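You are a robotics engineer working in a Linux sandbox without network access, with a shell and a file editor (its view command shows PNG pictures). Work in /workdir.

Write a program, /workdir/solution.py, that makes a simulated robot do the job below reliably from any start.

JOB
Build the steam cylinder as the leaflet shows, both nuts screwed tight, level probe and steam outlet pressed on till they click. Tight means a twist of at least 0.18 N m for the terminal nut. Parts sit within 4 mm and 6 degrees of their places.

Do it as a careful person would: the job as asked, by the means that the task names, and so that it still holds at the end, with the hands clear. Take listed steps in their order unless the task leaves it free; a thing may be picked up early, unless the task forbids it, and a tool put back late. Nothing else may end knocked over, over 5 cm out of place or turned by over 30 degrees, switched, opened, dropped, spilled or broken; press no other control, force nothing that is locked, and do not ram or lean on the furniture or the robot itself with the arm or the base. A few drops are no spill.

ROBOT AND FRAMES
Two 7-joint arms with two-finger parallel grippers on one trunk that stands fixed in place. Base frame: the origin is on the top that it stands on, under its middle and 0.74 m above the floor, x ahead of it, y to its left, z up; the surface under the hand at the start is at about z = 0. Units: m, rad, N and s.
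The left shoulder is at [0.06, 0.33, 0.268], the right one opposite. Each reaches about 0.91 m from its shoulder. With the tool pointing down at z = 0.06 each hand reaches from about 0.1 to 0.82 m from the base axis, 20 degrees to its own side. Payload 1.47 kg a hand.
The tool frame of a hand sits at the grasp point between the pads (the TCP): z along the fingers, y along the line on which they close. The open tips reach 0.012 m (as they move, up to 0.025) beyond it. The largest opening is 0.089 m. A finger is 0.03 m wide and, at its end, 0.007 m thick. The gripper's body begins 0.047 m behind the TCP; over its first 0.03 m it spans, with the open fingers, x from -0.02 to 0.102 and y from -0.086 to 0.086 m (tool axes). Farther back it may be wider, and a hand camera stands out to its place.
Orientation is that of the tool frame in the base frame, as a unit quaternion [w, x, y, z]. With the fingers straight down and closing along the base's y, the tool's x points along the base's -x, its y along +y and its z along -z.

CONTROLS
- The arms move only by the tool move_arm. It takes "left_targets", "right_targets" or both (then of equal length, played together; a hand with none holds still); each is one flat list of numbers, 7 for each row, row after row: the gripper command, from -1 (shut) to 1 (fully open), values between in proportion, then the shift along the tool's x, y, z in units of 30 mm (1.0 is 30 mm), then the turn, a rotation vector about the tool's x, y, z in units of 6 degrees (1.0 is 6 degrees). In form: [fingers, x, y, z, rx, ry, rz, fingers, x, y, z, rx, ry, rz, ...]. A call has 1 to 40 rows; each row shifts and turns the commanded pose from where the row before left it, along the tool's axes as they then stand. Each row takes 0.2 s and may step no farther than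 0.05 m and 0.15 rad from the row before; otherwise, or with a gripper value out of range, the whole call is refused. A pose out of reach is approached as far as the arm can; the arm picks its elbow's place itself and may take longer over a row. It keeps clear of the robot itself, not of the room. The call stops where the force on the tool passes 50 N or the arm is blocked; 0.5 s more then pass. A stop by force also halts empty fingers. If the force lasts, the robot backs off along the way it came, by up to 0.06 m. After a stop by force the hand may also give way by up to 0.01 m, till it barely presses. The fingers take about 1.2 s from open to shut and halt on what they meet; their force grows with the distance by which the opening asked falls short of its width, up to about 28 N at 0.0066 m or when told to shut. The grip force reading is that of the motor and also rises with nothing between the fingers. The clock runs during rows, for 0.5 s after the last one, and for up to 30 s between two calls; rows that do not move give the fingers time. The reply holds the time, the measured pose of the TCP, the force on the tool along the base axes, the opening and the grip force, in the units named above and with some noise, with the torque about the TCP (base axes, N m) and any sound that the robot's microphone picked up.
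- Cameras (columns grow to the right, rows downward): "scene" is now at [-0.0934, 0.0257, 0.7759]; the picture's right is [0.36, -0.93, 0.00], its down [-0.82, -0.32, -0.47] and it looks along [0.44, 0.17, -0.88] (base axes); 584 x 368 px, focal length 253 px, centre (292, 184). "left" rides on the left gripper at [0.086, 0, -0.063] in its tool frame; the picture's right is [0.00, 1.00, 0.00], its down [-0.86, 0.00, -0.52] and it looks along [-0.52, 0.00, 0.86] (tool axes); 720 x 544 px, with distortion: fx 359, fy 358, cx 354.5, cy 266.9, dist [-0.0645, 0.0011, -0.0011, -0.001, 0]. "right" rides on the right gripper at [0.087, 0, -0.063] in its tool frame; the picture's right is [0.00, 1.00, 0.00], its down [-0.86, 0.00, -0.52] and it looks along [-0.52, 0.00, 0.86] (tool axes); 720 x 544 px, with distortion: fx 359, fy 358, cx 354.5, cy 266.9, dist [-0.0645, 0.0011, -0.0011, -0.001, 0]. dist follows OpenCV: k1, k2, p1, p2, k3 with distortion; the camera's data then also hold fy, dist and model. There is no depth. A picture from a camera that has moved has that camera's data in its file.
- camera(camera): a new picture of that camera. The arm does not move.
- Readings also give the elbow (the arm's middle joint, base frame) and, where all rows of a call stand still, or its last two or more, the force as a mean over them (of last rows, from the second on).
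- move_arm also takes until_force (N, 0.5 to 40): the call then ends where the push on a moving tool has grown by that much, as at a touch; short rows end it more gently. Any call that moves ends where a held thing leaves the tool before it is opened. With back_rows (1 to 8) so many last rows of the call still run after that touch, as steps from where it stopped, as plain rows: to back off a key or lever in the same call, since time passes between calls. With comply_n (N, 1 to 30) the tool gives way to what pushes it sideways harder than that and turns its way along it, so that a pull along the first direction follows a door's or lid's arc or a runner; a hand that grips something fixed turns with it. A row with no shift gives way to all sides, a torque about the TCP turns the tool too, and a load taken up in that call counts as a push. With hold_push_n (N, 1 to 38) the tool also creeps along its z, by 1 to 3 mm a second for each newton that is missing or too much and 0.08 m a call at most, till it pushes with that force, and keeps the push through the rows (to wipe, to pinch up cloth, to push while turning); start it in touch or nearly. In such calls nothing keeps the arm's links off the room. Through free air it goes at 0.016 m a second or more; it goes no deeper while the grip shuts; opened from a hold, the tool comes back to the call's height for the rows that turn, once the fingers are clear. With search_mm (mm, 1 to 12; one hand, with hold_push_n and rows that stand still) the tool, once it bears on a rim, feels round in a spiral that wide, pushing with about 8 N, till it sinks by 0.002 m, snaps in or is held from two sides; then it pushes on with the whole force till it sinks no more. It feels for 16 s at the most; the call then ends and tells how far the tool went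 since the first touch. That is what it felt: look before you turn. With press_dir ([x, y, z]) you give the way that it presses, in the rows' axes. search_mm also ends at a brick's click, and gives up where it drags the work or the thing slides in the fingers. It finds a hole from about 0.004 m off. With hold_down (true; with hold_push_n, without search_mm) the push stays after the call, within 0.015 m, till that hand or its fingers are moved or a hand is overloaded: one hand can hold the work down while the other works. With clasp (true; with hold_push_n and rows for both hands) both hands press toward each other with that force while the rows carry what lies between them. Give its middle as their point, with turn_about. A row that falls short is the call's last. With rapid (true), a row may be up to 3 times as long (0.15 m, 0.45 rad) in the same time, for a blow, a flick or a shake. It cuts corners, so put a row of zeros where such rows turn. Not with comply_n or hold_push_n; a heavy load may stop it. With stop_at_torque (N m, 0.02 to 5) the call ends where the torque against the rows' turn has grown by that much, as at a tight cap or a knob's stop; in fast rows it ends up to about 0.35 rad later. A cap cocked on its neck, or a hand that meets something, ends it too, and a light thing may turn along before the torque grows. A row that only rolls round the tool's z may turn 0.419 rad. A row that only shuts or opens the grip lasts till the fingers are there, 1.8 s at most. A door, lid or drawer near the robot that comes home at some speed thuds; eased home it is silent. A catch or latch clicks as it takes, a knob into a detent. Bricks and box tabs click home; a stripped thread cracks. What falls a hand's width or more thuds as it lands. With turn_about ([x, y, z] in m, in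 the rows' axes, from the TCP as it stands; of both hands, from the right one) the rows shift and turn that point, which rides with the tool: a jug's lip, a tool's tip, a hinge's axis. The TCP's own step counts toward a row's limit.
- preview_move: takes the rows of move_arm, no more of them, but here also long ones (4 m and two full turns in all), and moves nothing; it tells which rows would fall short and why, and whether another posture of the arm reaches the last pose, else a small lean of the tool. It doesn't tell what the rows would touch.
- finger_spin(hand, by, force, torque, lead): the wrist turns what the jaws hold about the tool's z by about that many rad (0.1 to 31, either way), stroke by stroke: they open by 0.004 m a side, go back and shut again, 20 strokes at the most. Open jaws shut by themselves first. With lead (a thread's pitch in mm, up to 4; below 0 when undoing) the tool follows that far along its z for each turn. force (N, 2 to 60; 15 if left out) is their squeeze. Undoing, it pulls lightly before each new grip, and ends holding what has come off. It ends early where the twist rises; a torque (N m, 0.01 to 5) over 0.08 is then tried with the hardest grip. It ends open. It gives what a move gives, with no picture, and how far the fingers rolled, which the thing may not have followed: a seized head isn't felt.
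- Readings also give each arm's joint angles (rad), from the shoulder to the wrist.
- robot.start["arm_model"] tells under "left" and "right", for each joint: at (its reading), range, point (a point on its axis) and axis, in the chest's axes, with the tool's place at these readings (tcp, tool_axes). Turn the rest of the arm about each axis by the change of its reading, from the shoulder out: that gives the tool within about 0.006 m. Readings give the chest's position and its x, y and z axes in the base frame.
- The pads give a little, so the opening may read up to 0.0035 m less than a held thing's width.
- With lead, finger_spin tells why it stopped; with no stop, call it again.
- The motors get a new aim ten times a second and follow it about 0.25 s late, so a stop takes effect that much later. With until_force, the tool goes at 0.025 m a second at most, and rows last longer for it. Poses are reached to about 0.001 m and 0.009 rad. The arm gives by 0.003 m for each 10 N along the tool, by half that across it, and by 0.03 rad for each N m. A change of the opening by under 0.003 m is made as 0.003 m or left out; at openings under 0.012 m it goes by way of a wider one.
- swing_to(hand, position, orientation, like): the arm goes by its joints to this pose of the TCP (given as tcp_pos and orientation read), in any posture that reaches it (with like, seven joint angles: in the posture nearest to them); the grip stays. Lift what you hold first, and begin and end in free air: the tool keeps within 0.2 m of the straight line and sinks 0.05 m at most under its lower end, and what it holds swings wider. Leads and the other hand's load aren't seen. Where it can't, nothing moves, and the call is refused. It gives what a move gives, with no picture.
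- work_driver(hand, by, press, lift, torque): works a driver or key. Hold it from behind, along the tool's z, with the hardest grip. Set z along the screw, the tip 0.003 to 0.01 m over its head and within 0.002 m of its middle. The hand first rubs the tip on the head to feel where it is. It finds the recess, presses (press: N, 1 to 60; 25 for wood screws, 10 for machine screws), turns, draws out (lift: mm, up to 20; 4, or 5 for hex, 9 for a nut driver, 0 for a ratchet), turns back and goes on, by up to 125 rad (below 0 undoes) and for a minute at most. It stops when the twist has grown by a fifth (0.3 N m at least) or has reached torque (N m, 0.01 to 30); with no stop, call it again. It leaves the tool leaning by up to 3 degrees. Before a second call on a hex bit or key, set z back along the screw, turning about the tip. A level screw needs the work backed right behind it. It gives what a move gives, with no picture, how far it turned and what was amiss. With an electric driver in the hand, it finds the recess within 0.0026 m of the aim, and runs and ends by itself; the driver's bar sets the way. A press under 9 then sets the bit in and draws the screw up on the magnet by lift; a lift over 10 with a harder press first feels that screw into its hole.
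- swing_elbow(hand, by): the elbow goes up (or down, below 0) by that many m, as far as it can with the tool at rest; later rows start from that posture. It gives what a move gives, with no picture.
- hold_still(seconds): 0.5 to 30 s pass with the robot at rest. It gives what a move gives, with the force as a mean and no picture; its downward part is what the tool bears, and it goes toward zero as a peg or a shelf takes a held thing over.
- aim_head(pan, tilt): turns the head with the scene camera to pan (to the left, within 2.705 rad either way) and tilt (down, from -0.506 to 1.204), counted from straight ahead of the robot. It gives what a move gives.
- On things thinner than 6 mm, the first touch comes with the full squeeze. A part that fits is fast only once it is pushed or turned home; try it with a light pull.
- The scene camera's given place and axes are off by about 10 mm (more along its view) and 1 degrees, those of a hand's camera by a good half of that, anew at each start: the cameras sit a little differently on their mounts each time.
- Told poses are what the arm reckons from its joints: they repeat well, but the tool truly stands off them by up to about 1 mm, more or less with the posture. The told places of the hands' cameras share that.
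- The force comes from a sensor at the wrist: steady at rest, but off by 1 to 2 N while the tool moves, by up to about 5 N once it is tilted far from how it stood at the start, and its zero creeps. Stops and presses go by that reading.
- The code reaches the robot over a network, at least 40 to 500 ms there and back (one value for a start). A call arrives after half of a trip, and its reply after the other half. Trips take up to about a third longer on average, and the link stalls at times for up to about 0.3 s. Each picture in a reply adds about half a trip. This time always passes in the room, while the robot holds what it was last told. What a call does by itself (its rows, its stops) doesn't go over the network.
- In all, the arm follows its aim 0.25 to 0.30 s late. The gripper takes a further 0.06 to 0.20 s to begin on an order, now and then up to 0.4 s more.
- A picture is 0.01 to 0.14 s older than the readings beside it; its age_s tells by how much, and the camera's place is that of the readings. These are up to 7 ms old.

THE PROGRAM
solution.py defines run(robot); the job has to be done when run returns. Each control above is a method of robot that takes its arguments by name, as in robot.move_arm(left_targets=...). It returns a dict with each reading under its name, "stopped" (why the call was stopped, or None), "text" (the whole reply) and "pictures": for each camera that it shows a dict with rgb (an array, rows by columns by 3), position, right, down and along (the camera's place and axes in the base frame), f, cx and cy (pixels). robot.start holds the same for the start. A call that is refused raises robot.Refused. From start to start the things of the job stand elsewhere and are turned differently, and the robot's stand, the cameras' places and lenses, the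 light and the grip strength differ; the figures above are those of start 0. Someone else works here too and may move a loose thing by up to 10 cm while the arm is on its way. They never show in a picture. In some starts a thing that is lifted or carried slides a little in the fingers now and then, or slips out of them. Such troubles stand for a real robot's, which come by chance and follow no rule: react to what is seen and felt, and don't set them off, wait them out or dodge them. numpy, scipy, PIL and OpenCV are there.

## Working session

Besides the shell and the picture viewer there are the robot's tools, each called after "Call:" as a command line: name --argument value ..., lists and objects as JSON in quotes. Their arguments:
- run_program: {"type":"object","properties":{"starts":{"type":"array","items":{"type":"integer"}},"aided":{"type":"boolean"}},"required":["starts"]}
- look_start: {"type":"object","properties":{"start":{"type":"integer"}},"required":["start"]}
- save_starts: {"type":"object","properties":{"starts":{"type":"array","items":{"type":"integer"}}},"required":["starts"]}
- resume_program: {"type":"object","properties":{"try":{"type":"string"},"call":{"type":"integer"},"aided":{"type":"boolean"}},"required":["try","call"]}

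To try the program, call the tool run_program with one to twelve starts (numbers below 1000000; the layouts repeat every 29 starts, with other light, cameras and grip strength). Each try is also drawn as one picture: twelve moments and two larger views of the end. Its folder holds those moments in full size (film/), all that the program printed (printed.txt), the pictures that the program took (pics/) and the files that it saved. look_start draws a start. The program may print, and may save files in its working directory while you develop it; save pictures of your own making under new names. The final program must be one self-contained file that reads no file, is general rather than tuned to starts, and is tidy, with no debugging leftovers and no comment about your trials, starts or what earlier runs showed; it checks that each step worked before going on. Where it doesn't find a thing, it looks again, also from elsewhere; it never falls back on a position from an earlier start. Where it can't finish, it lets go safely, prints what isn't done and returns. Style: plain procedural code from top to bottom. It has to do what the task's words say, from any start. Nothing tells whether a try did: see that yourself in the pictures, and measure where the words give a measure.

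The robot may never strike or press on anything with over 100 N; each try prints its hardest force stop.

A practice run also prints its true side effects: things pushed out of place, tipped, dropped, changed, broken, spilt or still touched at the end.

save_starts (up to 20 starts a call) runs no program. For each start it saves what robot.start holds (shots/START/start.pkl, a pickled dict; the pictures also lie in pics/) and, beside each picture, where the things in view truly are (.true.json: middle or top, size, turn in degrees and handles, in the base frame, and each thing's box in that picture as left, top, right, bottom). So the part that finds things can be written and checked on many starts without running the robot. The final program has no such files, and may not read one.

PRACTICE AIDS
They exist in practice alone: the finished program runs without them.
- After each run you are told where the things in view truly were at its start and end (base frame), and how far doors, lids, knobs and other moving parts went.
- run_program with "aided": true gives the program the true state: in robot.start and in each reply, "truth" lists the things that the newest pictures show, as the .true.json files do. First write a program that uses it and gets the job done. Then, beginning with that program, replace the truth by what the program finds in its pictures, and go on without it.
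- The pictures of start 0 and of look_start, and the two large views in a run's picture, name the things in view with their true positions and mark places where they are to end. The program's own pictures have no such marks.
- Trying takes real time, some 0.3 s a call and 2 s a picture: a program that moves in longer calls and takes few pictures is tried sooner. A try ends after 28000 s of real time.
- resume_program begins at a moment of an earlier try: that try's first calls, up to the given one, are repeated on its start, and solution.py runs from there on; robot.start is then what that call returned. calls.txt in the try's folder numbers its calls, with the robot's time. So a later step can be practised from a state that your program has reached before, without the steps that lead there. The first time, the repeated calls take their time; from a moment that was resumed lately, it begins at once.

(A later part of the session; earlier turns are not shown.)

Call:
run_program --starts '[88,91,94,97,98,103,92,106,112,114,90,99]' --aided true

```text
start 88: the program ran to its end; ended at 2046 s after 912 calls; force stops 0; side effects: none; picture: runs/023_start88/film.png
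truly, at the start (base frame, m): tall strainer middle [0.459, 0.012, 0.066], turned 2.0 degrees; electrode middle [0.43, -0.032, 0.092], turned -90.0 degrees; electrode middle [0.43, -0.097, 0.092], turned -90.0 degrees; spacer bar middle [0.225, 0.13, 0.027], turned -90.0 degrees; rim gasket middle [0.27, 0.32, 0.025], turned -90.0 degrees; cylinder lid middle [0.44, 0.32, 0.024], turned -90.0 degrees; sealing washer middle [0.32, -0.03, 0.024], turned -90.0 degrees; sealing washer middle [0.32, -0.09, 0.024], turned -90.0 degrees; terminal nut middle [0.286, -0.208, 0.019], turned -99.0 degrees; terminal nut middle [0.174, 0.098, 0.013], turned 75.0 degrees; level probe middle [0.291, -0.264, 0.02], turned 64.0 degrees; steam outlet middle [0.195, -0.13, 0.027], turned -143.0 degrees; cylinder shell middle [0.355, 0.13, 0.081], turned -90.0 degrees; cylinder kit board middle [0.355, 0.13, 0.024], turned -90.0 degrees; cylinder leaflet middle [0.637, 0.345, 0.133], turned -90.0 degrees; red lead middle [0.381, 0.601, 0.003]
truly, at the end (base frame, m): electrode middle [0.355, 0.181, 0.104], turned -90.0 degrees; electrode middle [0.356, 0.082, 0.104], turned -90.0 degrees; spacer bar middle [0.355, 0.131, 0.117], turned 91.0 degrees; rim gasket middle [0.356, 0.13, 0.14], turned -98.0 degrees; cylinder lid middle [0.355, 0.131, 0.154], turned -89.0 degrees; sealing washer middle [0.355, 0.181, 0.164], turned -71.0 degrees; sealing washer middle [0.356, 0.082, 0.165], turned -57.0 degrees; terminal nut middle [0.355, 0.181, 0.174], turned -110.0 degrees; terminal nut middle [0.356, 0.083, 0.174], turned -81.0 degrees; level probe middle [0.291, -0.264, 0.02], turned 64.0 degrees; steam outlet middle [0.195, -0.13, 0.027], turned -143.0 degrees; blue work t-shirt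 middle [0.358, -0.408, 0.048], its own corners (two of the hem, then the upper outer ends) [[0.349, -0.315, 0.009], [0.377, -0.418, 0.006], [0.228, -0.327, 0.016], [0.417, -0.339, 0.005]], the middle of its top edge [0.326, -0.517, 0.009], 12% lying open; white laundry tote middle [0.335, -0.416, 0.038], turned -180.0 degrees; red lead middle [0.381, 0.601, 0.003]; yellow lead middle [0.381, 0.648, 0.003]; green lead middle [0.381, 0.695, 0.003]
Trying again: the right hand was stopped: stopped in row 8 (right hand): the held thing left the tool; the commanded pose is now the measured one
Trying again: the right hand was stopped: stopped in row 8 (right hand): the held thing left the tool; the commanded pose is now the measured one
Trying again: the right hand was stopped: stopped in row 7 (right hand): the held thing left the tool; the commanded pose is now the measured one
Trying again: the right hand was stopped: stopped in row 8 (right hand): the held thing left the tool; the commanded pose is now the measured one
Trying again: the nut did not get tight
Stopped: the nut did not get tight
Not done: nut, probe, outlet

start 91: the program ran to its end; ended at 1991 s after 992 calls; force stops 1, the hardest at 50 N; side effects: none; picture: runs/023_start91/film.png
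truly, at the start (base frame, m): tall strainer middle [0.5, -0.022, 0.066], turned -155.0 degrees; electrode middle [0.43, 0.068, 0.092], turned -90.0 degrees; electrode middle [0.43, 0.003, 0.092], turned -90.0 degrees; spacer bar middle [0.225, 0.23, 0.027], turned -90.0 degrees; rim gasket middle [0.27, 0.42, 0.025], turned -90.0 degrees; cylinder lid middle [0.44, 0.42, 0.024], turned -90.0 degrees; sealing washer middle [0.32, 0.07, 0.024], turned -90.0 degrees; sealing washer middle [0.32, 0.01, 0.024], turned -90.0 degrees; terminal nut middle [0.212, 0.108, 0.019], turned -131.0 degrees; terminal nut middle [0.157, 0.004, 0.007], turned -44.0 degrees; level probe middle [0.295, -0.097, 0.02], turned 86.0 degrees; steam outlet middle [0.198, -0.057, 0.027], turned 62.0 degrees; cylinder leaflet middle [0.644, 0.403, 0.133], turned -89.0 degrees; cylinder shell middle [0.355, 0.23, 0.081], turned -90.0 degrees; cylinder kit board middle [0.355, 0.23, 0.024], turned -90.0 degrees; red lead middle [0.381, 0.7, 0.003]
truly, at the end (base frame, m): electrode middle [0.354, 0.279, 0.104], turned -91.0 degrees; electrode middle [0.355, 0.179, 0.104], turned -91.0 degrees; rim gasket middle [0.356, 0.229, 0.14], turned -128.0 degrees; cylinder lid middle [0.356, 0.23, 0.154], turned -89.0 degrees; sealing washer middle [0.355, 0.279, 0.164], turned -46.0 degrees; terminal nut middle [0.354, 0.279, 0.174], turned -143.0 degrees; terminal nut middle [0.355, 0.179, 0.174], turned 148.0 degrees; level probe middle [0.308, 0.229, 0.15], turned -14.0 degrees; steam outlet middle [0.356, 0.23, 0.173], turned -112.0 degrees; blue work t-shirt middle [0.358, -0.308, 0.048], its own corners (two of the hem, then the upper outer ends) [[0.349, -0.215, 0.009], [0.377, -0.319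, 0.006], [0.228, -0.228, 0.016], [0.417, -0.239, 0.005]], the middle of its top edge [0.325, -0.417, 0.009], 12% lying open; red plug middle [0.224, 0.688, 0.007], turned -90.0 degrees; red plug middle [0.224, 0.712, 0.007], turned -90.0 degrees; red lead middle [0.381, 0.7, 0.003]; white laundry tote middle [0.335, -0.316, 0.038], turned -180.0 degrees; yellow plug middle [0.224, 0.735, 0.007], turned -90.0 degrees; yellow lead middle [0.381, 0.748, 0.003]
Trying again: the right hand was stopped: stopped in row 9 (right hand): the held thing left the tool; the commanded pose is now the measured one
Trying again: the left hand was stopped: stopped in row 7 (left hand): the held thing left the tool; the commanded pose is now the measured one
The steam cylinder is built.

start 94: the program ran to its end; ended at 1561 s after 881 calls; force stops 0; side effects: none; picture: runs/023_start94/film.png
truly, at the start (base frame, m): tall strainer middle [0.581, 0.075, 0.015], turned -89.0 degrees; electrode middle [0.43, 0.018, 0.092], turned -90.0 degrees; electrode middle [0.43, -0.047, 0.092], turned -90.0 degrees; spacer bar middle [0.225, 0.18, 0.027], turned -90.0 degrees; rim gasket middle [0.27, 0.37, 0.025], turned -90.0 degrees; cylinder lid middle [0.44, 0.37, 0.024], turned -90.0 degrees; sealing washer middle [0.32, 0.02, 0.024], turned -90.0 degrees; sealing washer middle [0.32, -0.04, 0.024], turned -90.0 degrees; terminal nut middle [0.222, -0.161, 0.019], turned -97.0 degrees; terminal nut middle [0.283, -0.173, 0.019], turned -112.0 degrees; level probe middle [0.337, -0.078, 0.02], turned -61.0 degrees; steam outlet middle [0.225, 0.017, 0.027], turned -81.0 degrees; cylinder shell middle [0.355, 0.18, 0.081], turned -90.0 degrees; cylinder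 kit board middle [0.355, 0.18, 0.024], turned -90.0 degrees; cylinder leaflet middle [0.641, 0.367, 0.133], turned -91.0 degrees; blue work t-shirt middle [0.358, -0.358, 0.048], its own corners (two of the hem, then the upper outer ends) [[0.349, -0.265, 0.009], [0.377, -0.368, 0.006], [0.228, -0.277, 0.016], [0.417, -0.289, 0.005]], the middle of its top edge [0.326, -0.467, 0.009], 12% lying open
truly, at the end (base frame, m): electrode middle [0.355, 0.23, 0.104], turned -90.0 degrees; electrode middle [0.355, 0.13, 0.104], turned -91.0 degrees; rim gasket middle [0.356, 0.18, 0.14], turned -128.0 degrees; cylinder lid middle [0.356, 0.18, 0.154], turned -90.0 degrees; sealing washer middle [0.355, 0.23, 0.164], turned -27.0 degrees; sealing washer middle [0.356, 0.13, 0.164], turned -79.0 degrees; terminal nut middle [0.355, 0.23, 0.174], turned -45.0 degrees; terminal nut middle [0.355, 0.13, 0.174], turned -83.0 degrees; level probe middle [0.308, 0.18, 0.151], turned 98.0 degrees; steam outlet middle [0.356, 0.18, 0.173], turned -110.0 degrees; blue work t-shirt middle [0.358, -0.358, 0.048], its own corners (two of the hem, then the upper outer ends) [[0.349, -0.265, 0.009], [0.377, -0.368, 0.006], [0.228, -0.277, 0.016], [0.417, -0.289, 0.005]], the middle of its top edge [0.326, -0.467, 0.009], 12% lying open; white laundry tote middle [0.335, -0.366, 0.038], turned -180.0 degrees; red lead middle [0.381, 0.651, 0.003]; yellow lead middle [0.381, 0.698, 0.003]; green lead middle [0.381, 0.745, 0.003]; blue lead middle [0.381, 0.791, 0.003]
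The steam cylinder is built.

start 97: the program ran to its end; ended at 1744 s after 868 calls; force stops 0; side effects: none; picture: runs/023_start97/film.png
truly, at the start (base frame, m): tall strainer middle [0.499, -0.017, 0.066], turned -151.0 degrees; electrode middle [0.43, -0.082, 0.092], turned -90.0 degrees; electrode middle [0.43, -0.147, 0.092], turned -90.0 degrees; spacer bar middle [0.225, 0.08, 0.027], turned -90.0 degrees; rim gasket middle [0.27, 0.27, 0.025], turned -90.0 degrees; cylinder lid middle [0.44, 0.27, 0.024], turned -90.0 degrees; sealing washer middle [0.32, -0.08, 0.024], turned -90.0 degrees; sealing washer middle [0.32, -0.14, 0.024], turned -90.0 degrees; terminal nut middle [0.279, -0.235, 0.019], turned -163.0 degrees; terminal nut middle [0.307, -0.037, 0.019], turned -61.0 degrees; level probe middle [0.217, -0.294, 0.02], turned -2.0 degrees; steam outlet middle [0.132, -0.134, 0.015], turned -177.0 degrees; cylinder shell middle [0.355, 0.08, 0.081], turned -90.0 degrees; cylinder kit board middle [0.355, 0.08, 0.024], turned -90.0 degrees; cylinder leaflet middle [0.639, 0.303, 0.133], turned -89.0 degrees; blue work t-shirt middle [0.358, -0.458, 0.048], its own corners (two of the hem, then the upper outer ends) [[0.349, -0.365, 0.009], [0.377, -0.468, 0.006], [0.228, -0.377, 0.016], [0.417, -0.389, 0.005]], the middle of its top edge [0.326, -0.567, 0.009], 12% lying open
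truly, at the end (base frame, m): electrode middle [0.355, 0.13, 0.104], turned -89.0 degrees; electrode middle [0.356, 0.03, 0.104], turned -90.0 degrees; rim gasket middle [0.356, 0.081, 0.14], turned -57.0 degrees; cylinder lid middle [0.356, 0.08, 0.154], turned -89.0 degrees; sealing washer middle [0.357, 0.03, 0.164], turned -63.0 degrees; sealing washer middle [0.355, 0.13, 0.164], turned -80.0 degrees; terminal nut middle [0.356, 0.03, 0.174], turned -140.0 degrees; terminal nut middle [0.355, 0.13, 0.174], turned -120.0 degrees; level probe middle [0.308, 0.079, 0.15], turned 69.0 degrees; steam outlet middle [0.356, 0.08, 0.173], turned 150.0 degrees; blue work t-shirt middle [0.358, -0.458, 0.048], its own corners (two of the hem, then the upper outer ends) [[0.349, -0.365, 0.009], [0.377, -0.468, 0.006], [0.228, -0.377, 0.016], [0.417, -0.389, 0.005]], the middle of its top edge [0.326, -0.567, 0.009], 12% lying open; white laundry tote middle [0.335, -0.466, 0.038], turned -180.0 degrees; red lead middle [0.381, 0.551, 0.003]; yellow lead middle [0.381, 0.598, 0.003]; green lead middle [0.381, 0.645, 0.003]; blue lead middle [0.381, 0.691, 0.003]
The steam cylinder is built.

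start 98: the program ran to its end; ended at 2668 s after 1118 calls; force stops 0; side effects: none; picture: runs/023_start98/film.png
truly, at the start (base frame, m): tall strainer middle [0.52, -0.15, 0.066], turned -167.0 degrees; electrode middle [0.43, -0.082, 0.092], turned -90.0 degrees; electrode middle [0.43, -0.147, 0.092], turned -90.0 degrees; spacer bar middle [0.225, 0.08, 0.027], turned -90.0 degrees; rim gasket middle [0.27, 0.27, 0.025], turned -90.0 degrees; cylinder lid middle [0.44, 0.27, 0.024], turned -90.0 degrees; sealing washer middle [0.32, -0.08, 0.024], turned -90.0 degrees; sealing washer middle [0.32, -0.14, 0.024], turned -90.0 degrees; terminal nut middle [0.177, -0.273, 0.012], turned -62.0 degrees; terminal nut middle [0.207, -0.063, 0.019], turned -117.0 degrees; level probe middle [0.254, -0.308, 0.02], turned 15.0 degrees; steam outlet middle [0.245, -0.247, 0.027], turned 143.0 degrees; cylinder shell middle [0.355, 0.08, 0.081], turned -90.0 degrees; cylinder kit board middle [0.355, 0.08, 0.024], turned -90.0 degrees; blue work t-shirt middle [0.358, -0.458, 0.048], its own corners (two of the hem, then the upper outer ends) [[0.349, -0.365, 0.009], [0.377, -0.468, 0.006], [0.228, -0.377, 0.016], [0.417, -0.389, 0.005]], the middle of its top edge [0.326, -0.567, 0.009], 12% lying open; white laundry tote middle [0.335, -0.466, 0.038], turned -180.0 degrees
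truly, at the end (base frame, m): electrode middle [0.354, 0.03, 0.104], turned -91.0 degrees; electrode middle [0.355, 0.131, 0.104], turned -91.0 degrees; spacer bar middle [0.354, 0.08, 0.117], turned 90.0 degrees; rim gasket middle [0.356, 0.081, 0.14], turned -57.0 degrees; cylinder lid middle [0.354, 0.08, 0.154], turned -90.0 degrees; sealing washer middle [0.355, 0.131, 0.164], turned -67.0 degrees; sealing washer middle [0.354, 0.03, 0.165], turned -33.0 degrees; terminal nut middle [0.354, 0.03, 0.174], turned -153.0 degrees; terminal nut middle [0.355, 0.131, 0.174], turned -84.0 degrees; level probe middle [0.254, -0.308, 0.02], turned 15.0 degrees; steam outlet middle [0.245, -0.247, 0.027], turned 143.0 degrees; blue work t-shirt middle [0.358, -0.458, 0.048], its own corners (two of the hem, then the upper outer ends) [[0.349, -0.365, 0.009], [0.377, -0.468, 0.006], [0.228, -0.377, 0.016], [0.417, -0.389, 0.005]], the middle of its top edge [0.326, -0.567, 0.009], 12% lying open; white laundry tote middle [0.335, -0.466, 0.038], turned -180.0 degrees; red lead middle [0.381, 0.551, 0.003]; yellow lead middle [0.381, 0.598, 0.003]; green lead middle [0.381, 0.645, 0.003]
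Trying again: the washer was not found
Trying again: the washer was not found
Trying again: the washer was not found
Trying again: the nut has slipped
Trying again: the right hand was stopped: stopped in row 7 (right hand): the held thing left the tool; the commanded pose is now the measured one
Trying again: the nut did not get tight
Trying again: the nut did not get tight
Stopped: the nut did not get tight
Not done: nut, probe, outlet

start 103: the program ran to its end; ended at 1399 s after 836 calls; force stops 0; side effects: none; picture: runs/023_start103/film.png
truly, at the start (base frame, m): tall strainer middle [0.465, -0.207, 0.066], turned 148.0 degrees; electrode middle [0.43, -0.032, 0.092], turned -90.0 degrees; electrode middle [0.43, -0.097, 0.092], turned -90.0 degrees; spacer bar middle [0.225, 0.13, 0.027], turned -90.0 degrees; rim gasket middle [0.27, 0.32, 0.025], turned -90.0 degrees; cylinder lid middle [0.44, 0.32, 0.024], turned -90.0 degrees; sealing washer middle [0.32, -0.03, 0.024], turned -90.0 degrees; sealing washer middle [0.32, -0.09, 0.024], turned -90.0 degrees; terminal nut middle [0.293, 0.019, 0.019], turned -169.0 degrees; terminal nut middle [0.296, -0.222, 0.019], turned 105.0 degrees; level probe middle [0.181, -0.085, 0.014], turned -125.0 degrees; steam outlet middle [0.118, -0.053, 0.015], turned 81.0 degrees; cylinder shell middle [0.355, 0.13, 0.081], turned -90.0 degrees; blue work t-shirt middle [0.358, -0.408, 0.048], its own corners (two of the hem, then the upper outer ends) [[0.349, -0.315, 0.009], [0.377, -0.418, 0.006], [0.228, -0.327, 0.016], [0.417, -0.339, 0.005]], the middle of its top edge [0.326, -0.517, 0.009], 12% lying open; cylinder kit board middle [0.355, 0.13, 0.024], turned -90.0 degrees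; white laundry tote middle [0.335, -0.416, 0.038], turned -180.0 degrees
truly, at the end (base frame, m): electrode middle [0.356, 0.18, 0.104], turned -91.0 degrees; electrode middle [0.355, 0.08, 0.104], turned -91.0 degrees; rim gasket middle [0.356, 0.131, 0.14], turned -88.0 degrees; cylinder lid middle [0.356, 0.13, 0.154], turned -90.0 degrees; sealing washer middle [0.356, 0.18, 0.164], turned -62.0 degrees; sealing washer middle [0.356, 0.08, 0.164], turned -77.0 degrees; terminal nut middle [0.355, 0.08, 0.174], turned -22.0 degrees; terminal nut middle [0.356, 0.18, 0.174], turned 148.0 degrees; level probe middle [0.308, 0.13, 0.15], turned -13.0 degrees; steam outlet middle [0.356, 0.13, 0.173], turned -65.0 degrees; blue work t-shirt middle [0.358, -0.408, 0.048], its own corners (two of the hem, then the upper outer ends) [[0.349, -0.315, 0.009], [0.377, -0.418, 0.006], [0.228, -0.327, 0.016], [0.417, -0.339, 0.005]], the middle of its top edge [0.326, -0.517, 0.009], 12% lying open; white laundry tote middle [0.335, -0.416, 0.038], turned -180.0 degrees; red lead middle [0.381, 0.601, 0.003]; yellow lead middle [0.381, 0.648, 0.003]; green lead middle [0.381, 0.695, 0.003]; blue lead middle [0.381, 0.741, 0.003]
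The steam cylinder is built.

start 92: the program ran to its end; ended at 1413 s after 776 calls; force stops 0; side effects: none; picture: runs/023_start92/film.png
truly, at the start (base frame, m): tall strainer middle [0.362, -0.268, 0.066], turned 14.0 degrees; electrode middle [0.43, -0.032, 0.092], turned -90.0 degrees; electrode middle [0.43, -0.097, 0.092], turned -90.0 degrees; spacer bar middle [0.225, 0.13, 0.027], turned -90.0 degrees; rim gasket middle [0.27, 0.32, 0.025], turned -90.0 degrees; cylinder lid middle [0.44, 0.32, 0.024], turned -90.0 degrees; sealing washer middle [0.32, -0.03, 0.024], turned -90.0 degrees; sealing washer middle [0.32, -0.09, 0.024], turned -90.0 degrees; terminal nut middle [0.244, 0.027, 0.019], turned 41.0 degrees; terminal nut middle [0.21, -0.072, 0.019], turned -89.0 degrees; level probe middle [0.31, -0.229, 0.02], turned -35.0 degrees; steam outlet middle [0.179, -0.141, 0.022], turned 63.0 degrees; cylinder shell middle [0.355, 0.13, 0.081], turned -90.0 degrees; blue work t-shirt middle [0.358, -0.408, 0.048], its own corners (two of the hem, then the upper outer ends) [[0.349, -0.315, 0.009], [0.377, -0.418, 0.006], [0.228, -0.327, 0.016], [0.417, -0.339, 0.005]], the middle of its top edge [0.326, -0.517, 0.009], 12% lying open; cylinder kit board middle [0.355, 0.13, 0.024], turned -90.0 degrees; white laundry tote middle [0.335, -0.416, 0.038], turned -180.0 degrees
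truly, at the end (base frame, m): electrode middle [0.354, 0.18, 0.104], turned -89.0 degrees; electrode middle [0.356, 0.08, 0.104], turned -90.0 degrees; rim gasket middle [0.356, 0.13, 0.14], turned -91.0 degrees; cylinder lid middle [0.355, 0.13, 0.154], turned -89.0 degrees; sealing washer middle [0.356, 0.081, 0.164], turned -70.0 degrees; sealing washer middle [0.354, 0.18, 0.164], turned -87.0 degrees; terminal nut middle [0.355, 0.08, 0.174], turned 8.0 degrees; terminal nut middle [0.354, 0.18, 0.174], turned -39.0 degrees; level probe middle [0.307, 0.13, 0.151], turned 57.0 degrees; steam outlet middle [0.355, 0.13, 0.173], turned -99.0 degrees; blue work t-shirt middle [0.358, -0.408, 0.048], its own corners (two of the hem, then the upper outer ends) [[0.349, -0.315, 0.009], [0.377, -0.418, 0.006], [0.228, -0.327, 0.016], [0.417, -0.339, 0.005]], the middle of its top edge [0.326, -0.517, 0.009], 12% lying open; white laundry tote middle [0.335, -0.416, 0.038], turned -180.0 degrees; red plug middle [0.224, 0.612, 0.007], turned -90.0 degrees; red lead middle [0.381, 0.601, 0.003]; yellow plug middle [0.224, 0.635, 0.007], turned -90.0 degrees; yellow lead middle [0.381, 0.648, 0.003]
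The steam cylinder is built.

start 106: the program ran to its end; ended at 1501 s after 870 calls; force stops 0; side effects: none; picture: runs/023_start106/film.png
truly, at the start (base frame, m): tall strainer middle [0.443, -0.182, 0.066], turned 93.0 degrees; electrode middle [0.43, 0.018, 0.092], turned -90.0 degrees; electrode middle [0.43, -0.047, 0.092], turned -90.0 degrees; spacer bar middle [0.225, 0.18, 0.027], turned -90.0 degrees; rim gasket middle [0.27, 0.37, 0.025], turned -90.0 degrees; cylinder lid middle [0.44, 0.37, 0.024], turned -90.0 degrees; sealing washer middle [0.32, 0.02, 0.024], turned -90.0 degrees; sealing washer middle [0.32, -0.04, 0.024], turned -90.0 degrees; terminal nut middle [0.24, 0.037, 0.019], turned -47.0 degrees; terminal nut middle [0.177, 0.236, 0.012], turned -41.0 degrees; level probe middle [0.312, -0.079, 0.02], turned 58.0 degrees; steam outlet middle [0.298, -0.218, 0.027], turned -40.0 degrees; cylinder shell middle [0.355, 0.18, 0.081], turned -90.0 degrees; cylinder kit board middle [0.355, 0.18, 0.024], turned -90.0 degrees; cylinder leaflet middle [0.643, 0.434, 0.133], turned -89.0 degrees
truly, at the end (base frame, m): electrode middle [0.356, 0.13, 0.104], turned -90.0 degrees; electrode middle [0.355, 0.23, 0.104], turned -90.0 degrees; cylinder lid middle [0.356, 0.18, 0.154], turned -89.0 degrees; sealing washer middle [0.355, 0.23, 0.164], turned -53.0 degrees; sealing washer middle [0.357, 0.13, 0.164], turned -90.0 degrees; terminal nut middle [0.354, 0.23, 0.174], turned -57.0 degrees; terminal nut middle [0.356, 0.13, 0.174], turned 17.0 degrees; level probe middle [0.308, 0.179, 0.151], turned 105.0 degrees; steam outlet middle [0.356, 0.18, 0.173], turned 34.0 degrees; blue work t-shirt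 middle [0.358, -0.358, 0.048], its own corners (two of the hem, then the upper outer ends) [[0.349, -0.265, 0.009], [0.377, -0.369, 0.006], [0.228, -0.278, 0.016], [0.417, -0.289, 0.005]], the middle of its top edge [0.325, -0.467, 0.009], 12% lying open; white laundry tote middle [0.335, -0.366, 0.038], turned -180.0 degrees; red lead middle [0.381, 0.65, 0.003]; yellow lead middle [0.381, 0.698, 0.003]; green lead middle [0.381, 0.744, 0.003]; blue lead middle [0.381, 0.791, 0.003]; cylinder leaflet middle [0.643, 0.434, 0.133], turned -89.0 degrees
The steam cylinder is built.

start 112: the program ran to its end; ended at 1563 s after 931 calls; force stops 0; side effects: none; picture: runs/023_start112/film.png
truly, at the start (base frame, m): tall strainer middle [0.473, -0.093, 0.066], turned -70.0 degrees; electrode middle [0.43, 0.018, 0.092], turned -90.0 degrees; electrode middle [0.43, -0.047, 0.092], turned -90.0 degrees; spacer bar middle [0.225, 0.18, 0.027], turned -90.0 degrees; rim gasket middle [0.27, 0.37, 0.025], turned -90.0 degrees; cylinder lid middle [0.449, 0.392, 0.024], turned -179.0 degrees; sealing washer middle [0.32, 0.02, 0.024], turned -90.0 degrees; sealing washer middle [0.32, -0.04, 0.024], turned -90.0 degrees; terminal nut middle [0.176, -0.115, 0.013], turned 94.0 degrees; terminal nut middle [0.249, -0.09, 0.019], turned -73.0 degrees; level probe middle [0.211, -0.032, 0.02], turned 0.0 degrees; steam outlet middle [0.26, 0.051, 0.027], turned -124.0 degrees; cylinder shell middle [0.355, 0.18, 0.081], turned -90.0 degrees; cylinder kit board middle [0.355, 0.18, 0.024], turned -90.0 degrees; cylinder leaflet middle [0.637, 0.395, 0.133], turned -90.0 degrees; blue work t-shirt middle [0.358, -0.358, 0.048], its own corners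 (two of the hem, then the upper outer ends) [[0.349, -0.265, 0.009], [0.377, -0.368, 0.006], [0.228, -0.277, 0.016], [0.417, -0.289, 0.005]], the middle of its top edge [0.326, -0.467, 0.009], 12% lying open
truly, at the end (base frame, m): electrode middle [0.354, 0.23, 0.104], turned -90.0 degrees; electrode middle [0.356, 0.13, 0.104], turned -90.0 degrees; cylinder lid middle [0.356, 0.18, 0.154], turned -89.0 degrees; sealing washer middle [0.355, 0.23, 0.164], turned -40.0 degrees; sealing washer middle [0.356, 0.13, 0.164], turned -86.0 degrees; terminal nut middle [0.356, 0.13, 0.174], turned 107.0 degrees; terminal nut middle [0.354, 0.23, 0.174], turned -42.0 degrees; level probe middle [0.307, 0.179, 0.15], turned 103.0 degrees; steam outlet middle [0.356, 0.18, 0.173], turned 33.0 degrees; blue work t-shirt middle [0.358, -0.358, 0.048], its own corners (two of the hem, then the upper outer ends) [[0.349, -0.265, 0.009], [0.377, -0.368, 0.006], [0.228, -0.277, 0.016], [0.417, -0.289, 0.005]], the middle of its top edge [0.326, -0.467, 0.009], 12% lying open; white laundry tote middle [0.335, -0.366, 0.038], turned -180.0 degrees; red lead middle [0.381, 0.651, 0.003]; yellow lead middle [0.381, 0.698, 0.003]; green lead middle [0.381, 0.745, 0.003]; blue lead middle [0.381, 0.791, 0.003]; cylinder leaflet middle [0.637, 0.395, 0.133], turned -90.0 degrees
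Trying again: the right hand was stopped: stopped in row 7 (right hand): the held thing left the tool; the commanded pose is now the measured one
Trying again: the left hand cannot get out of the way
The steam cylinder is built.

start 114: the program ran to its end; ended at 1355 s after 822 calls; force stops 0; side effects: none; picture: runs/023_start114/film.png
truly, at the start (base frame, m): tall strainer middle [0.51, 0.058, 0.066], turned 158.0 degrees; electrode middle [0.43, 0.018, 0.092], turned -90.0 degrees; electrode middle [0.43, -0.047, 0.092], turned -90.0 degrees; spacer bar middle [0.225, 0.18, 0.027], turned -90.0 degrees; rim gasket middle [0.27, 0.37, 0.025], turned -90.0 degrees; cylinder lid middle [0.44, 0.37, 0.024], turned -90.0 degrees; sealing washer middle [0.32, 0.02, 0.024], turned -90.0 degrees; sealing washer middle [0.32, -0.04, 0.024], turned -90.0 degrees; terminal nut middle [0.227, -0.082, 0.019], turned -60.0 degrees; terminal nut middle [0.339, -0.176, 0.019], turned -55.0 degrees; level probe middle [0.163, -0.133, 0.008], turned 173.0 degrees; steam outlet middle [0.126, 0.051, 0.015], turned -13.0 degrees; cylinder shell middle [0.355, 0.18, 0.081], turned -90.0 degrees; cylinder kit board middle [0.355, 0.18, 0.024], turned -90.0 degrees; blue work t-shirt middle [0.358, -0.358, 0.048], its own corners (two of the hem, then the upper outer ends) [[0.349, -0.265, 0.009], [0.377, -0.368, 0.006], [0.228, -0.277, 0.016], [0.417, -0.289, 0.005]], the middle of its top edge [0.326, -0.467, 0.009], 12% lying open; white laundry tote middle [0.335, -0.366, 0.038], turned -180.0 degrees
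truly, at the end (base frame, m): electrode middle [0.356, 0.13, 0.104], turned -90.0 degrees; electrode middle [0.355, 0.231, 0.104], turned -90.0 degrees; rim gasket middle [0.356, 0.179, 0.14], turned -131.0 degrees; cylinder lid middle [0.355, 0.18, 0.154], turned -89.0 degrees; sealing washer middle [0.356, 0.13, 0.164], turned -74.0 degrees; sealing washer middle [0.354, 0.231, 0.164], turned -73.0 degrees; terminal nut middle [0.355, 0.231, 0.174], turned -15.0 degrees; terminal nut middle [0.356, 0.13, 0.174], turned -27.0 degrees; level probe middle [0.307, 0.18, 0.151], turned -118.0 degrees; steam outlet middle [0.355, 0.18, 0.173], turned -148.0 degrees; blue work t-shirt middle [0.358, -0.358, 0.048], its own corners (two of the hem, then the upper outer ends) [[0.349, -0.265, 0.009], [0.377, -0.368, 0.006], [0.228, -0.277, 0.016], [0.417, -0.289, 0.005]], the middle of its top edge [0.326, -0.467, 0.009], 12% lying open; white laundry tote middle [0.335, -0.366, 0.038], turned -180.0 degrees; red lead middle [0.381, 0.651, 0.003]; yellow lead middle [0.381, 0.698, 0.003]; green lead middle [0.381, 0.745, 0.003]; blue lead middle [0.381, 0.791, 0.003]
The steam cylinder is built.

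start 90: the program ran to its end; ended at 1452 s after 754 calls; force stops 0; side effects: none; picture: runs/023_start90/film.png
truly, at the start (base frame, m): tall strainer middle [0.47, -0.087, 0.066], turned 16.0 degrees; electrode middle [0.43, 0.018, 0.092], turned -90.0 degrees; electrode middle [0.43, -0.047, 0.092], turned -90.0 degrees; spacer bar middle [0.225, 0.18, 0.027], turned -90.0 degrees; rim gasket middle [0.27, 0.37, 0.025], turned -90.0 degrees; cylinder lid middle [0.44, 0.37, 0.024], turned -90.0 degrees; sealing washer middle [0.32, 0.02, 0.024], turned -90.0 degrees; sealing washer middle [0.32, -0.04, 0.024], turned -90.0 degrees; terminal nut middle [0.273, 0.05, 0.019], turned -9.0 degrees; terminal nut middle [0.227, -0.167, 0.019], turned -71.0 degrees; level probe middle [0.171, -0.126, 0.008], turned -161.0 degrees; steam outlet middle [0.206, 0.072, 0.027], turned -106.0 degrees; cylinder shell middle [0.355, 0.18, 0.081], turned -90.0 degrees; cylinder kit board middle [0.355, 0.18, 0.024], turned -90.0 degrees; blue work t-shirt middle [0.358, -0.358, 0.048], its own corners (two of the hem, then the upper outer ends) [[0.349, -0.265, 0.009], [0.377, -0.368, 0.006], [0.228, -0.277, 0.016], [0.417, -0.289, 0.005]], the middle of its top edge [0.326, -0.467, 0.009], 12% lying open; white laundry tote middle [0.335, -0.366, 0.038], turned -180.0 degrees
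truly, at the end (base frame, m): cylinder lid middle [0.355, 0.18, 0.154], turned -90.0 degrees; terminal nut middle [0.354, 0.231, 0.174], turned 36.0 degrees; terminal nut middle [0.354, 0.13, 0.174], turned -40.0 degrees; level probe middle [0.171, -0.126, 0.008], turned -161.0 degrees; steam outlet middle [0.206, 0.072, 0.027], turned -106.0 degrees; blue work t-shirt middle [0.358, -0.358, 0.048], its own corners (two of the hem, then the upper outer ends) [[0.349, -0.265, 0.009], [0.377, -0.368, 0.006], [0.228, -0.277, 0.016], [0.417, -0.289, 0.005]], the middle of its top edge [0.326, -0.467, 0.009], 12% lying open; white laundry tote middle [0.335, -0.366, 0.038], turned -180.0 degrees; red lead middle [0.381, 0.651, 0.003]; yellow lead middle [0.381, 0.698, 0.003]; green lead middle [0.381, 0.745, 0.003]; blue lead middle [0.381, 0.791, 0.003]
Trying again: no way was found to grip the probe
Trying again: no way was found to grip the probe
Trying again: no way was found to grip the probe
Trying again: no way was found to grip the probe
Stopped: no way was found to grip the probe
Not done: probe, outlet

start 99: the program ran to its end; ended at 1956 s after 1066 calls; force stops 0; side effects: none; picture: runs/023_start99/film.png
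truly, at the start (base frame, m): tall strainer middle [0.51, 0.066, 0.066], turned 45.0 degrees; electrode middle [0.43, 0.018, 0.092], turned -90.0 degrees; electrode middle [0.43, -0.047, 0.092], turned -90.0 degrees; spacer bar middle [0.225, 0.18, 0.027], turned -90.0 degrees; rim gasket middle [0.27, 0.37, 0.025], turned -90.0 degrees; cylinder lid middle [0.44, 0.37, 0.024], turned -90.0 degrees; sealing washer middle [0.32, 0.02, 0.024], turned -90.0 degrees; sealing washer middle [0.32, -0.04, 0.024], turned -90.0 degrees; terminal nut middle [0.274, -0.203, 0.019], turned 162.0 degrees; terminal nut middle [0.15, -0.161, 0.007], turned -91.0 degrees; level probe middle [0.301, -0.075, 0.02], turned 1.0 degrees; steam outlet middle [0.246, -0.057, 0.027], turned 89.0 degrees; cylinder shell middle [0.355, 0.18, 0.081], turned -90.0 degrees; cylinder kit board middle [0.355, 0.18, 0.024], turned -90.0 degrees; blue work t-shirt middle [0.358, -0.358, 0.048], its own corners (two of the hem, then the upper outer ends) [[0.349, -0.265, 0.009], [0.377, -0.369, 0.006], [0.228, -0.278, 0.016], [0.417, -0.289, 0.005]], the middle of its top edge [0.325, -0.467, 0.009], 12% lying open; cylinder leaflet middle [0.637, 0.395, 0.133], turned -90.0 degrees
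truly, at the end (base frame, m): electrode middle [0.355, 0.229, 0.104], turned -91.0 degrees; electrode middle [0.356, 0.129, 0.104], turned -91.0 degrees; rim gasket middle [0.357, 0.18, 0.14], turned -143.0 degrees; cylinder lid middle [0.356, 0.179, 0.154], turned -90.0 degrees; sealing washer middle [0.356, 0.129, 0.164], turned -115.0 degrees; sealing washer middle [0.356, 0.229, 0.164], turned -82.0 degrees; terminal nut middle [0.355, 0.229, 0.174], turned 158.0 degrees; terminal nut middle [0.356, 0.129, 0.174], turned -47.0 degrees; level probe middle [0.308, 0.179, 0.15], turned 85.0 degrees; steam outlet middle [0.356, 0.179, 0.173], turned 34.0 degrees; blue work t-shirt middle [0.358, -0.358, 0.048], its own corners (two of the hem, then the upper outer ends) [[0.349, -0.265, 0.009], [0.377, -0.369, 0.006], [0.228, -0.278, 0.016], [0.417, -0.289, 0.005]], the middle of its top edge [0.325, -0.467, 0.009], 12% lying open; white laundry tote middle [0.335, -0.366, 0.038], turned -180.0 degrees; red lead middle [0.381, 0.65, 0.003]; yellow lead middle [0.381, 0.698, 0.003]; green lead middle [0.381, 0.744, 0.003]; blue lead middle [0.381, 0.791, 0.003]
Trying again: the bar is no longer where it was
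Trying again: the left hand was stopped: stopped in row 4 (left hand): the held thing left the tool; the commanded pose is now the measured one
The steam cylinder is built.
```

```bash
cd /workdir; grep -H "DROP\|PREVIEW\|NOSWING\|Traceback" runs/023_*/log.txt | sed 's/runs.023_start//; s/.log.txt//' | cut -c1-260 | awk '{k=$1" "$5" "$6; if (c[k]++<3) print}' | head -70
```

```text
103: 857.1   51 #415   NOSWING left [450.1, -225.4, 290.5] y-150 l15
103: 857.1   51 #415   NOSWING left [450.1, -225.4, 260.5] y-150 l15
103: 867.6   51 #421   PREVIEW left [450.4, -225.9, 288.0] y-150 l15 left hand would fall short: row 6, 7 (row 6: the arm is stretched; short by 0.008 m and 0.0 rad; no clear posture reaches the last pose from here; it does with the tool turned by [-0.227, -0.
103: 867.6   51 #421   PREVIEW left [450.4, -225.9, 258.0] y-150 l15 left hand would fall short: row 6 (row 6: the arm is stretched; short by 0.01 m and 0.0 rad; no clear posture reaches the last pose from here; it does with the tool turned by [-0.07, -0.244, 
103: 871.9   51 #423   PREVIEW left [450.4, -225.9, 288.0] y-150 l15 left hand would fall short: row 1, 2 (row 1: the arm is stretched; short by 0.01 m and 0.0 rad; no clear posture reaches the last pose from here; it does with the tool turned by [-0.227, -0.1
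103:1336.3   70 #597   NOSWING right [352.9, 146.1, 305.5] y-83 l33
103:1336.3   70 #597   NOSWING right [352.9, 146.1, 275.5] y-83 l33
103:1351.3   71 #606   PREVIEW right [353.0, 147.3, 289.2] y-82 l33 right hand would fall short: row 3 (row 3: the arm is stretched; short by 0.011 m and 0.0 rad; no clear posture reaches the last pose from here; it does with the tool turned by [0.209, -0.122,
103:1354.3   71 #608   PREVIEW right [353.0, 147.3, 289.2] y-82 l33 right hand would fall short: row 1 (row 1: the arm is stretched; short by 0.011 m and 0.0 rad; no clear posture reaches the last pose from here; it does with the tool turned by [0.209, -0.122,
106:1291.5  128 #547   NOSWING right [320.6, 189.1, 317.8] y-145 l22
106:1291.5  128 #547   NOSWING right [320.6, 189.1, 287.8] y-145 l22
106:1291.5  128 #547   NOSWING right [320.6, 189.1, 262.8] y-145 l22
106:1291.5  128 #547   NOSWING right [305.4, 196.1, 317.8] y-85 l22
106:1291.5  128 #547   NOSWING right [305.4, 196.1, 287.8] y-85 l22
106:1424.6  140 #619   NOSWING right [465.5, -158.0, 283.3] y44 l-68
106:1442.6  140 #627   NOSWING right [370.4, 180.2, 305.0] y-179 l33
106:1442.6  140 #627   NOSWING right [370.4, 180.2, 275.0] y-179 l33
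106:1442.6  140 #627   NOSWING right [370.4, 180.2, 250.0] y-179 l33
106:1442.6  140 #627   NOSWING right [347.0, 192.9, 305.0] y-59 l33
106:1442.6  140 #627   NOSWING right [347.0, 192.9, 275.0] y-59 l33
112: 293.7   26 #162   NOSWING right [225.1, 179.7, 285.0] y-90 l0
112: 327.4   30 #177   DROP bar 12.5 s after pick at [225.6, 121.5, 47.2] now [446.1, -122.9, 127.8] move_arm True
112:1271.8   78 #552   NOSWING left [300.0, 550.0, 330.0] y-180 l0
112:1345.9   82 #591   NOSWING right [308.0, 196.5, 318.1] y-92 l22
112:1345.9   82 #591   NOSWING right [308.0, 196.5, 288.1] y-92 l22
112:1360.9   83 #601   PREVIEW right [307.2, 194.9, 288.8] y-92 l22 right hand would fall short: row 3 (row 3: the arm is stretched; short by 0.015 m and 0.0 rad; no clear posture reaches the last pose from here; it does with the tool turned by [0.262, 0.0, 0.
112:1363.3   83 #603   PREVIEW right [307.2, 194.9, 288.8] y-92 l22 right hand would fall short: row 1 (row 1: the arm is stretched; short by 0.014 m and 0.0 rad; no clear posture reaches the last pose from here; it does with the tool turned by [0.262, 0.0, 0.
112:1486.7   95 #672   NOSWING right [468.5, -159.2, 283.3] y45 l-68
112:1505.1   96 #680   NOSWING right [346.8, 192.9, 305.5] y-55 l33
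114:1019.6   47 #443   PREVIEW left [160.4, -151.3, 127.9] y90 l0 left hand would fall short: row 1, 2, 3, 4 (row 1: the arm would meet the other arm; short by 0.011 m and 0.0 rad; another posture of the arm reaches the last pose)
114:1019.6   47 #443   NOSWING left [160.4, -151.3, 285.0] y-225 l0
114:1019.6   47 #443   NOSWING left [160.4, -151.3, 255.0] y-225 l0
114:1022.8   47 #444   PREVIEW left [160.4, -151.3, 127.9] y-180 l0 left hand would fall short: row 2, 3, 4 (row 2: the arm would meet the other arm; short by 0.026 m and 0.0 rad; another posture of the arm reaches the last pose)
114:1027.2   47 #445   PREVIEW left [160.4, -151.3, 127.9] y0 l0 left hand would fall short: row 2, 3, 4 (row 2: the arm would meet the other arm; short by 0.027 m and 0.0 rad; another posture of the arm reaches the last pose)
114:1036.7   47 #449   NOSWING left [160.4, -151.3, 285.0] y-45 l0
114:1036.7   47 #449   NOSWING left [160.4, -151.3, 255.0] y-45 l0
114:1036.7   47 #449   NOSWING left [160.4, -151.3, 230.0] y-45 l0
114:1040.3   47 #450   PREVIEW left [160.4, -151.3, 207.9] y90 l0 left hand would fall short: row 1, 2 (row 1: the arm would meet the other arm; short by 0.01 m and 0.0 rad; no clear posture reaches the last pose from here; it does with the tool turned by [-0.
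114:1040.3   47 #450   NOSWING left [160.4, -151.3, 285.0] y-225 l0
114:1040.3   47 #450   NOSWING left [160.4, -151.3, 255.0] y-225 l0
114:1043.5   47 #451   PREVIEW left [160.4, -151.3, 207.9] y0 l0 left hand would fall short: row 2 (row 2: the arm would meet the other arm; short by 0.025 m and 0.0 rad; no clear posture reaches the last pose from here; it does with the tool turned by [-0.262
114:1043.5   47 #451   NOSWING left [160.4, -110.3, 288.6] y90 l-20
114:1126.2   54 #489   NOSWING right [306.3, 195.8, 318.2] y-88 l22
114:1126.2   54 #489   NOSWING right [306.3, 195.8, 288.2] y-88 l22
114:1139.1   54 #497   PREVIEW right [306.8, 194.1, 288.8] y-88 l22 right hand would fall short: row 3 (row 3: the arm is stretched; short by 0.009 m and 0.0 rad; no clear posture reaches the last pose from here; it does with the tool turned by [0.262, 0.0, 0.
114:1141.5   54 #499   PREVIEW right [306.8, 194.1, 288.8] y-88 l22 right hand would fall short: row 1 (row 1: the arm is stretched; short by 0.009 m and 0.0 rad; no clear posture reaches the last pose from here; it does with the tool turned by [0.262, 0.0, 0.
114:1202.7   56 #539   NOSWING right [132.1, 73.2, 283.3] y76 l-68
114:1202.7   56 #539   NOSWING right [132.1, 73.2, 253.3] y76 l-68
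114:1202.7   56 #539   NOSWING right [132.1, 73.2, 228.3] y76 l-68
114:1219.0   64 #543   PREVIEW right [129.2, 61.8, 29.1] y76 l0 right hand would fall short: row 2 (row 2: joint 1 at its end (1 is at the shoulder); short by 0.012 m and 0.0 rad; another posture of the arm reaches the last pose)
114:1283.4   66 #569   NOSWING right [466.0, -160.1, 283.3] y45 l-68
114:1301.2   66 #577   NOSWING right [345.9, 191.6, 305.5] y-54 l33
88: 687.3   46 #369   DROP nut 4.3 s after pick at [286.4, -209.7, 40.8] now [286.5, -209.5, 288.6] move_arm True
88:1029.7   72 #471   NOSWING left [448.5, -228.7, 294.2] y45 l0
88:1029.7   72 #471   NOSWING left [448.5, -228.7, 264.2] y45 l0
88:1041.2   73 #477   PREVIEW left [447.9, -228.1, 285.0] y44 l0 left hand would fall short: row 6 (row 6: the arm is stretched; short by 0.024 m and 0.0 rad; no clear posture reaches the last pose from here; it does with the tool turned by [-0.192, -0.175, 0.
88:1046.1   73 #479   PREVIEW left [447.9, -228.1, 285.0] y44 l0 left hand would fall short: row 1 (row 1: the arm is stretched; short by 0.024 m and 0.0 rad; no clear posture reaches the last pose from here; it does with the tool turned by [-0.192, -0.175, 0.
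88:1081.5   74 #496   DROP nut 4.2 s after pick at [461.3, -221.3, 39.6] now [461.8, -220.9, 285.3] move_arm True
88:1174.0   87 #538   DROP nut 4.0 s after pick at [439.9, -230.8, 37.6] now [439.5, -231.1, 248.0] move_arm True
88:1267.1  100 #580   DROP nut 4.2 s after pick at [437.0, -230.6, 37.6] now [437.1, -229.8, 256.9] move_arm True
91: 158.3   23 #68   NOSWING right [355.3, 230.8, 373.6] y-120 l-0
91: 339.6   26 #148   NOSWING right [223.5, 229.5, 285.0] y0 l0
91: 339.6   26 #148   NOSWING right [223.5, 229.5, 255.0] y0 l0
91: 832.5   43 #372   PREVIEW right [355.3, 279.5, 285.0] y-113 l0 right hand would fall short: row 3 (row 3: the arm is stretched; short by 0.017 m and 0.0 rad; no clear posture reaches the last pose from here; it does with the tool turned by [0.244, -0.105, 
91: 836.9   44 #374   PREVIEW right [355.3, 279.5, 285.0] y-113 l0 right hand would fall short: row 1 (row 1: the arm is stretched; short by 0.017 m and 0.0 rad; no clear posture reaches the last pose from here; it does with the tool turned by [0.244, -0.105, 
91:1180.2   63 #458   NOSWING right [231.1, 47.8, 283.3] y-261 l-68
91:1180.2   63 #458   NOSWING right [231.1, 47.8, 253.3] y-261 l-68
91:1180.2   63 #458   NOSWING right [231.1, 47.8, 228.3] y-261 l-68
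91:1210.8   69 #468   DROP nut 10.3 s after pick at [233.3, 32.3, 44.6] now [444.8, -128.5, 74.4] move_arm False
91:1329.5   85 #513   DROP nut 11.5 s after pick at [462.4, -107.8, 37.6] now [407.6, 431.0, 131.7] move_arm True
```

```bash
cd /workdir; sed -n '/STEP 9/,$p' runs/023_start88/log.txt | grep -v "review" | cut -c1-260 | sed -n '8,32p'; grep -h "finge" runs/023_start{94,97}/log.txt | cut -c1-220
```

```text
1035.5   73 #474   grip v94 0.27 d [-0.0, -0.8, -1.5] [-0.0, -0.0, -0.9] w 0.026 nut [445.5, -233.5, 56.5] t90.0 h46 ERR [-0.5, -3.5, 2.5] true t90 y129 PRIOR  [-0.7, -2.4, 2.0] 
1041.2   73 #477   PREVIEW left [447.9, -228.1, 285.0] y44 l0 left hand would fall short: row 6 (row 6: the arm is stretched; short by 0.024 m and 0.0 rad; no clear posture reaches the last pose from here; it does with the tool turned by [-0.192, -0.175, 0.0] 
1046.1   73 #479   PREVIEW left [447.9, -228.1, 285.0] y44 l0 left hand would fall short: row 1 (row 1: the arm is stretched; short by 0.024 m and 0.0 rad; no clear posture reaches the last pose from here; it does with the tool turned by [-0.192, -0.175, 0.0] 
1060.1   73 #487   identify v95,96 0.42 nut [447.3, -233.4, 25.1] t90.0 h44 ERR [0.3, -1.4, 0.1] true t90 y134
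1060.1   74 #487   grasp right y44 l-68 [459.9, -221.4, 39.6] w 0.0256 open 0.0396 pad [-8.0, 0.0, 19.8]
1072.3   74 #492   follow v97 0.43 d [1.4, 0.1, 0.0] nut [448.7, -233.3, 24.8] t90.0 h44 ERR [1.7, -1.3, -0.2] true t90 y134
1077.3   74 #494   lay down at [446.0, -231.2, 12.0] t0
1081.5   74 #496   DROP nut 4.2 s after pick at [461.3, -221.3, 39.6] now [461.8, -220.9, 285.3] move_arm True
1081.5   74 #496 PRINT Trying again: the right hand was stopped: stopped in row 8 (right hand): the held thing left the tool; the commanded pose is now the measured one
1081.5   74 #496 STEP 9 nut
1096.4   74 #504   seated v98,99 0.06 None
1133.6   80 #521   identify v104,105 0.38 nut [428.0, -239.5, 17.0] t0.0 h-0 ERR [1.0, -1.5, -2.0] true t180 y-152
1133.6   80 #521 stock 3 of 3 o[200, -137] t101 p[306, -274] t90 n[428, -240] t0
1147.4   81 #529   identify v106,107 0.40 nut [427.9, -239.6, 19.3] t180.0 h180 ERR [0.9, -1.6, 0.3] true t180 y-152
1147.4   86 #529   grasp right y38 l-68 [439.2, -230.9, 37.6] w 0.0256 open 0.0396 pad [-11.0, 0.0, 19.8]
1165.0   87 #534   follow v108 0.35 d [0.7, 0.2, -0.0] nut [428.6, -239.5, 19.0] t180.0 h180 ERR [1.6, -1.5, 0.0] true t180 y-152
1170.0   87 #536   lay down at [232.5, -80.2, 24.8] t90
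1174.0   87 #538   DROP nut 4.0 s after pick at [439.9, -230.8, 37.6] now [439.5, -231.1, 248.0] move_arm True
1174.0   87 #538 PRINT Trying again: the right hand was stopped: stopped in row 7 (right hand): the held thing left the tool; the commanded pose is now the measured one
1174.0   87 #538 STEP 9 nut
1187.7   87 #546   seated v109,110 0.06 None
1225.9   93 #563   identify v115,116 0.40 nut [424.5, -239.3, 19.1] t180.0 h180 ERR [0.5, -1.3, 0.1] true t180 y-166
1225.9   93 #563 stock 3 of 3 o[200, -137] t101 p[306, -274] t90 n[425, -239] t180
1239.7   94 #571   identify v117,118 0.38 nut [424.6, -239.6, 19.0] t180.0 h180 ERR [0.6, -1.6, -0.0] true t180 y-166
1239.7  100 #571   grasp right y37 l-68 [435.9, -230.9, 37.6] w 0.0256 open 0.0396 pad [-11.0, 0.0, 19.8]
     904.6   62 #441 finge l  p [354.6, 229.1, 195.5] y-264 l-0 q [47, -33, -26, 149, -15, 62, -52] F [1.2, 0.4, 0.5] w 0.0383 fingers rolled: 14.992 | strokes: 6
     963.4   62 #443 finge l  p [355.4, 229.2, 193.2] y-264 l0 q [47, -32, -26, 149, -16, 61, -51] F [0.9, 0.1, 0.7] w 0.0389 fingers rolled: 14.992 | strokes: 6
     997.6   62 #445 finge l  p [355.3, 229.6, 191.7] y28 l-0 q [60, -36, -37, 149, -24, 64, -112] F [1.1, 0.6, 0.8] w 0.0383 fingers rolled: 7.295 | strokes: 4 | stopped: the twist at the wrist rose to the torque asked 
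    1133.3   65 #491 finge l  p [355.5, 129.7, 196.9] y81 l-0 q [62, -22, -26, 142, -11, 59, -56] F [1.1, 0.5, 0.9] w 0.0389 fingers rolled: 14.992 | strokes: 6
    1192.5   65 #493 finge l  p [354.8, 129.7, 195.2] y81 l-0 q [62, -22, -26, 142, -11, 58, -56] F [1.1, -0.2, 0.6] w 0.0383 fingers rolled: 14.992 | strokes: 6
    1226.4   65 #495 finge l  p [354.3, 129.5, 192.9] y17 l0 q [73, -24, -36, 142, -17, 59, -115] F [1.7, 0.4, 1.5] w 0.0383 fingers rolled: 7.121 | strokes: 4 | stopped: the twist at the wrist rose to the torque asked f
     967.5  115 #417 finge l  p [355.2, 130.1, 196.9] y82 l0 q [61, -21, -25, 142, -10, 59, -56] F [0.4, 0.1, -0.4] w 0.0384 fingers rolled: 14.992 | strokes: 6
    1026.0  115 #419 finge l  p [354.8, 130.8, 195.4] y81 l-0 q [61, -22, -26, 142, -11, 58, -56] F [0.5, 0.5, -0.4] w 0.0388 fingers rolled: 14.992 | strokes: 6
    1060.4  115 #421 finge l  p [355.5, 130.8, 193.1] y12 l-0 q [74, -25, -37, 142, -17, 59, -120] F [0.4, 0.2, -0.4] w 0.0391 fingers rolled: 7.156 | strokes: 4 | stopped: the twist at the wrist rose to the torque asked
    1215.0  117 #472 finge l  p [354.9, 30.5, 195.7] y70 l0 q [34, -7, 12, 130, 2, 58, -66] F [0.6, 0.3, -0.2] w 0.0381 fingers rolled: 14.992 | strokes: 6
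    1273.3  117 #474 finge l  p [355.1, 31.1, 193.0] y70 l-1 q [29, -8, 16, 132, 3, 55, -67] F [0.5, 0.4, -0.5] w 0.0384 fingers rolled: 14.992 | strokes: 6
    1316.7  117 #476 finge l  p [355.0, 30.4, 191.7] y-187 l0 q [21, -7, 24, 130, 3, 57, 36] F [0.4, 0.3, -0.4] w 0.0391 fingers rolled: 7.61 | strokes: 5 | stopped: the twist at the wrist rose to the torque asked for
```

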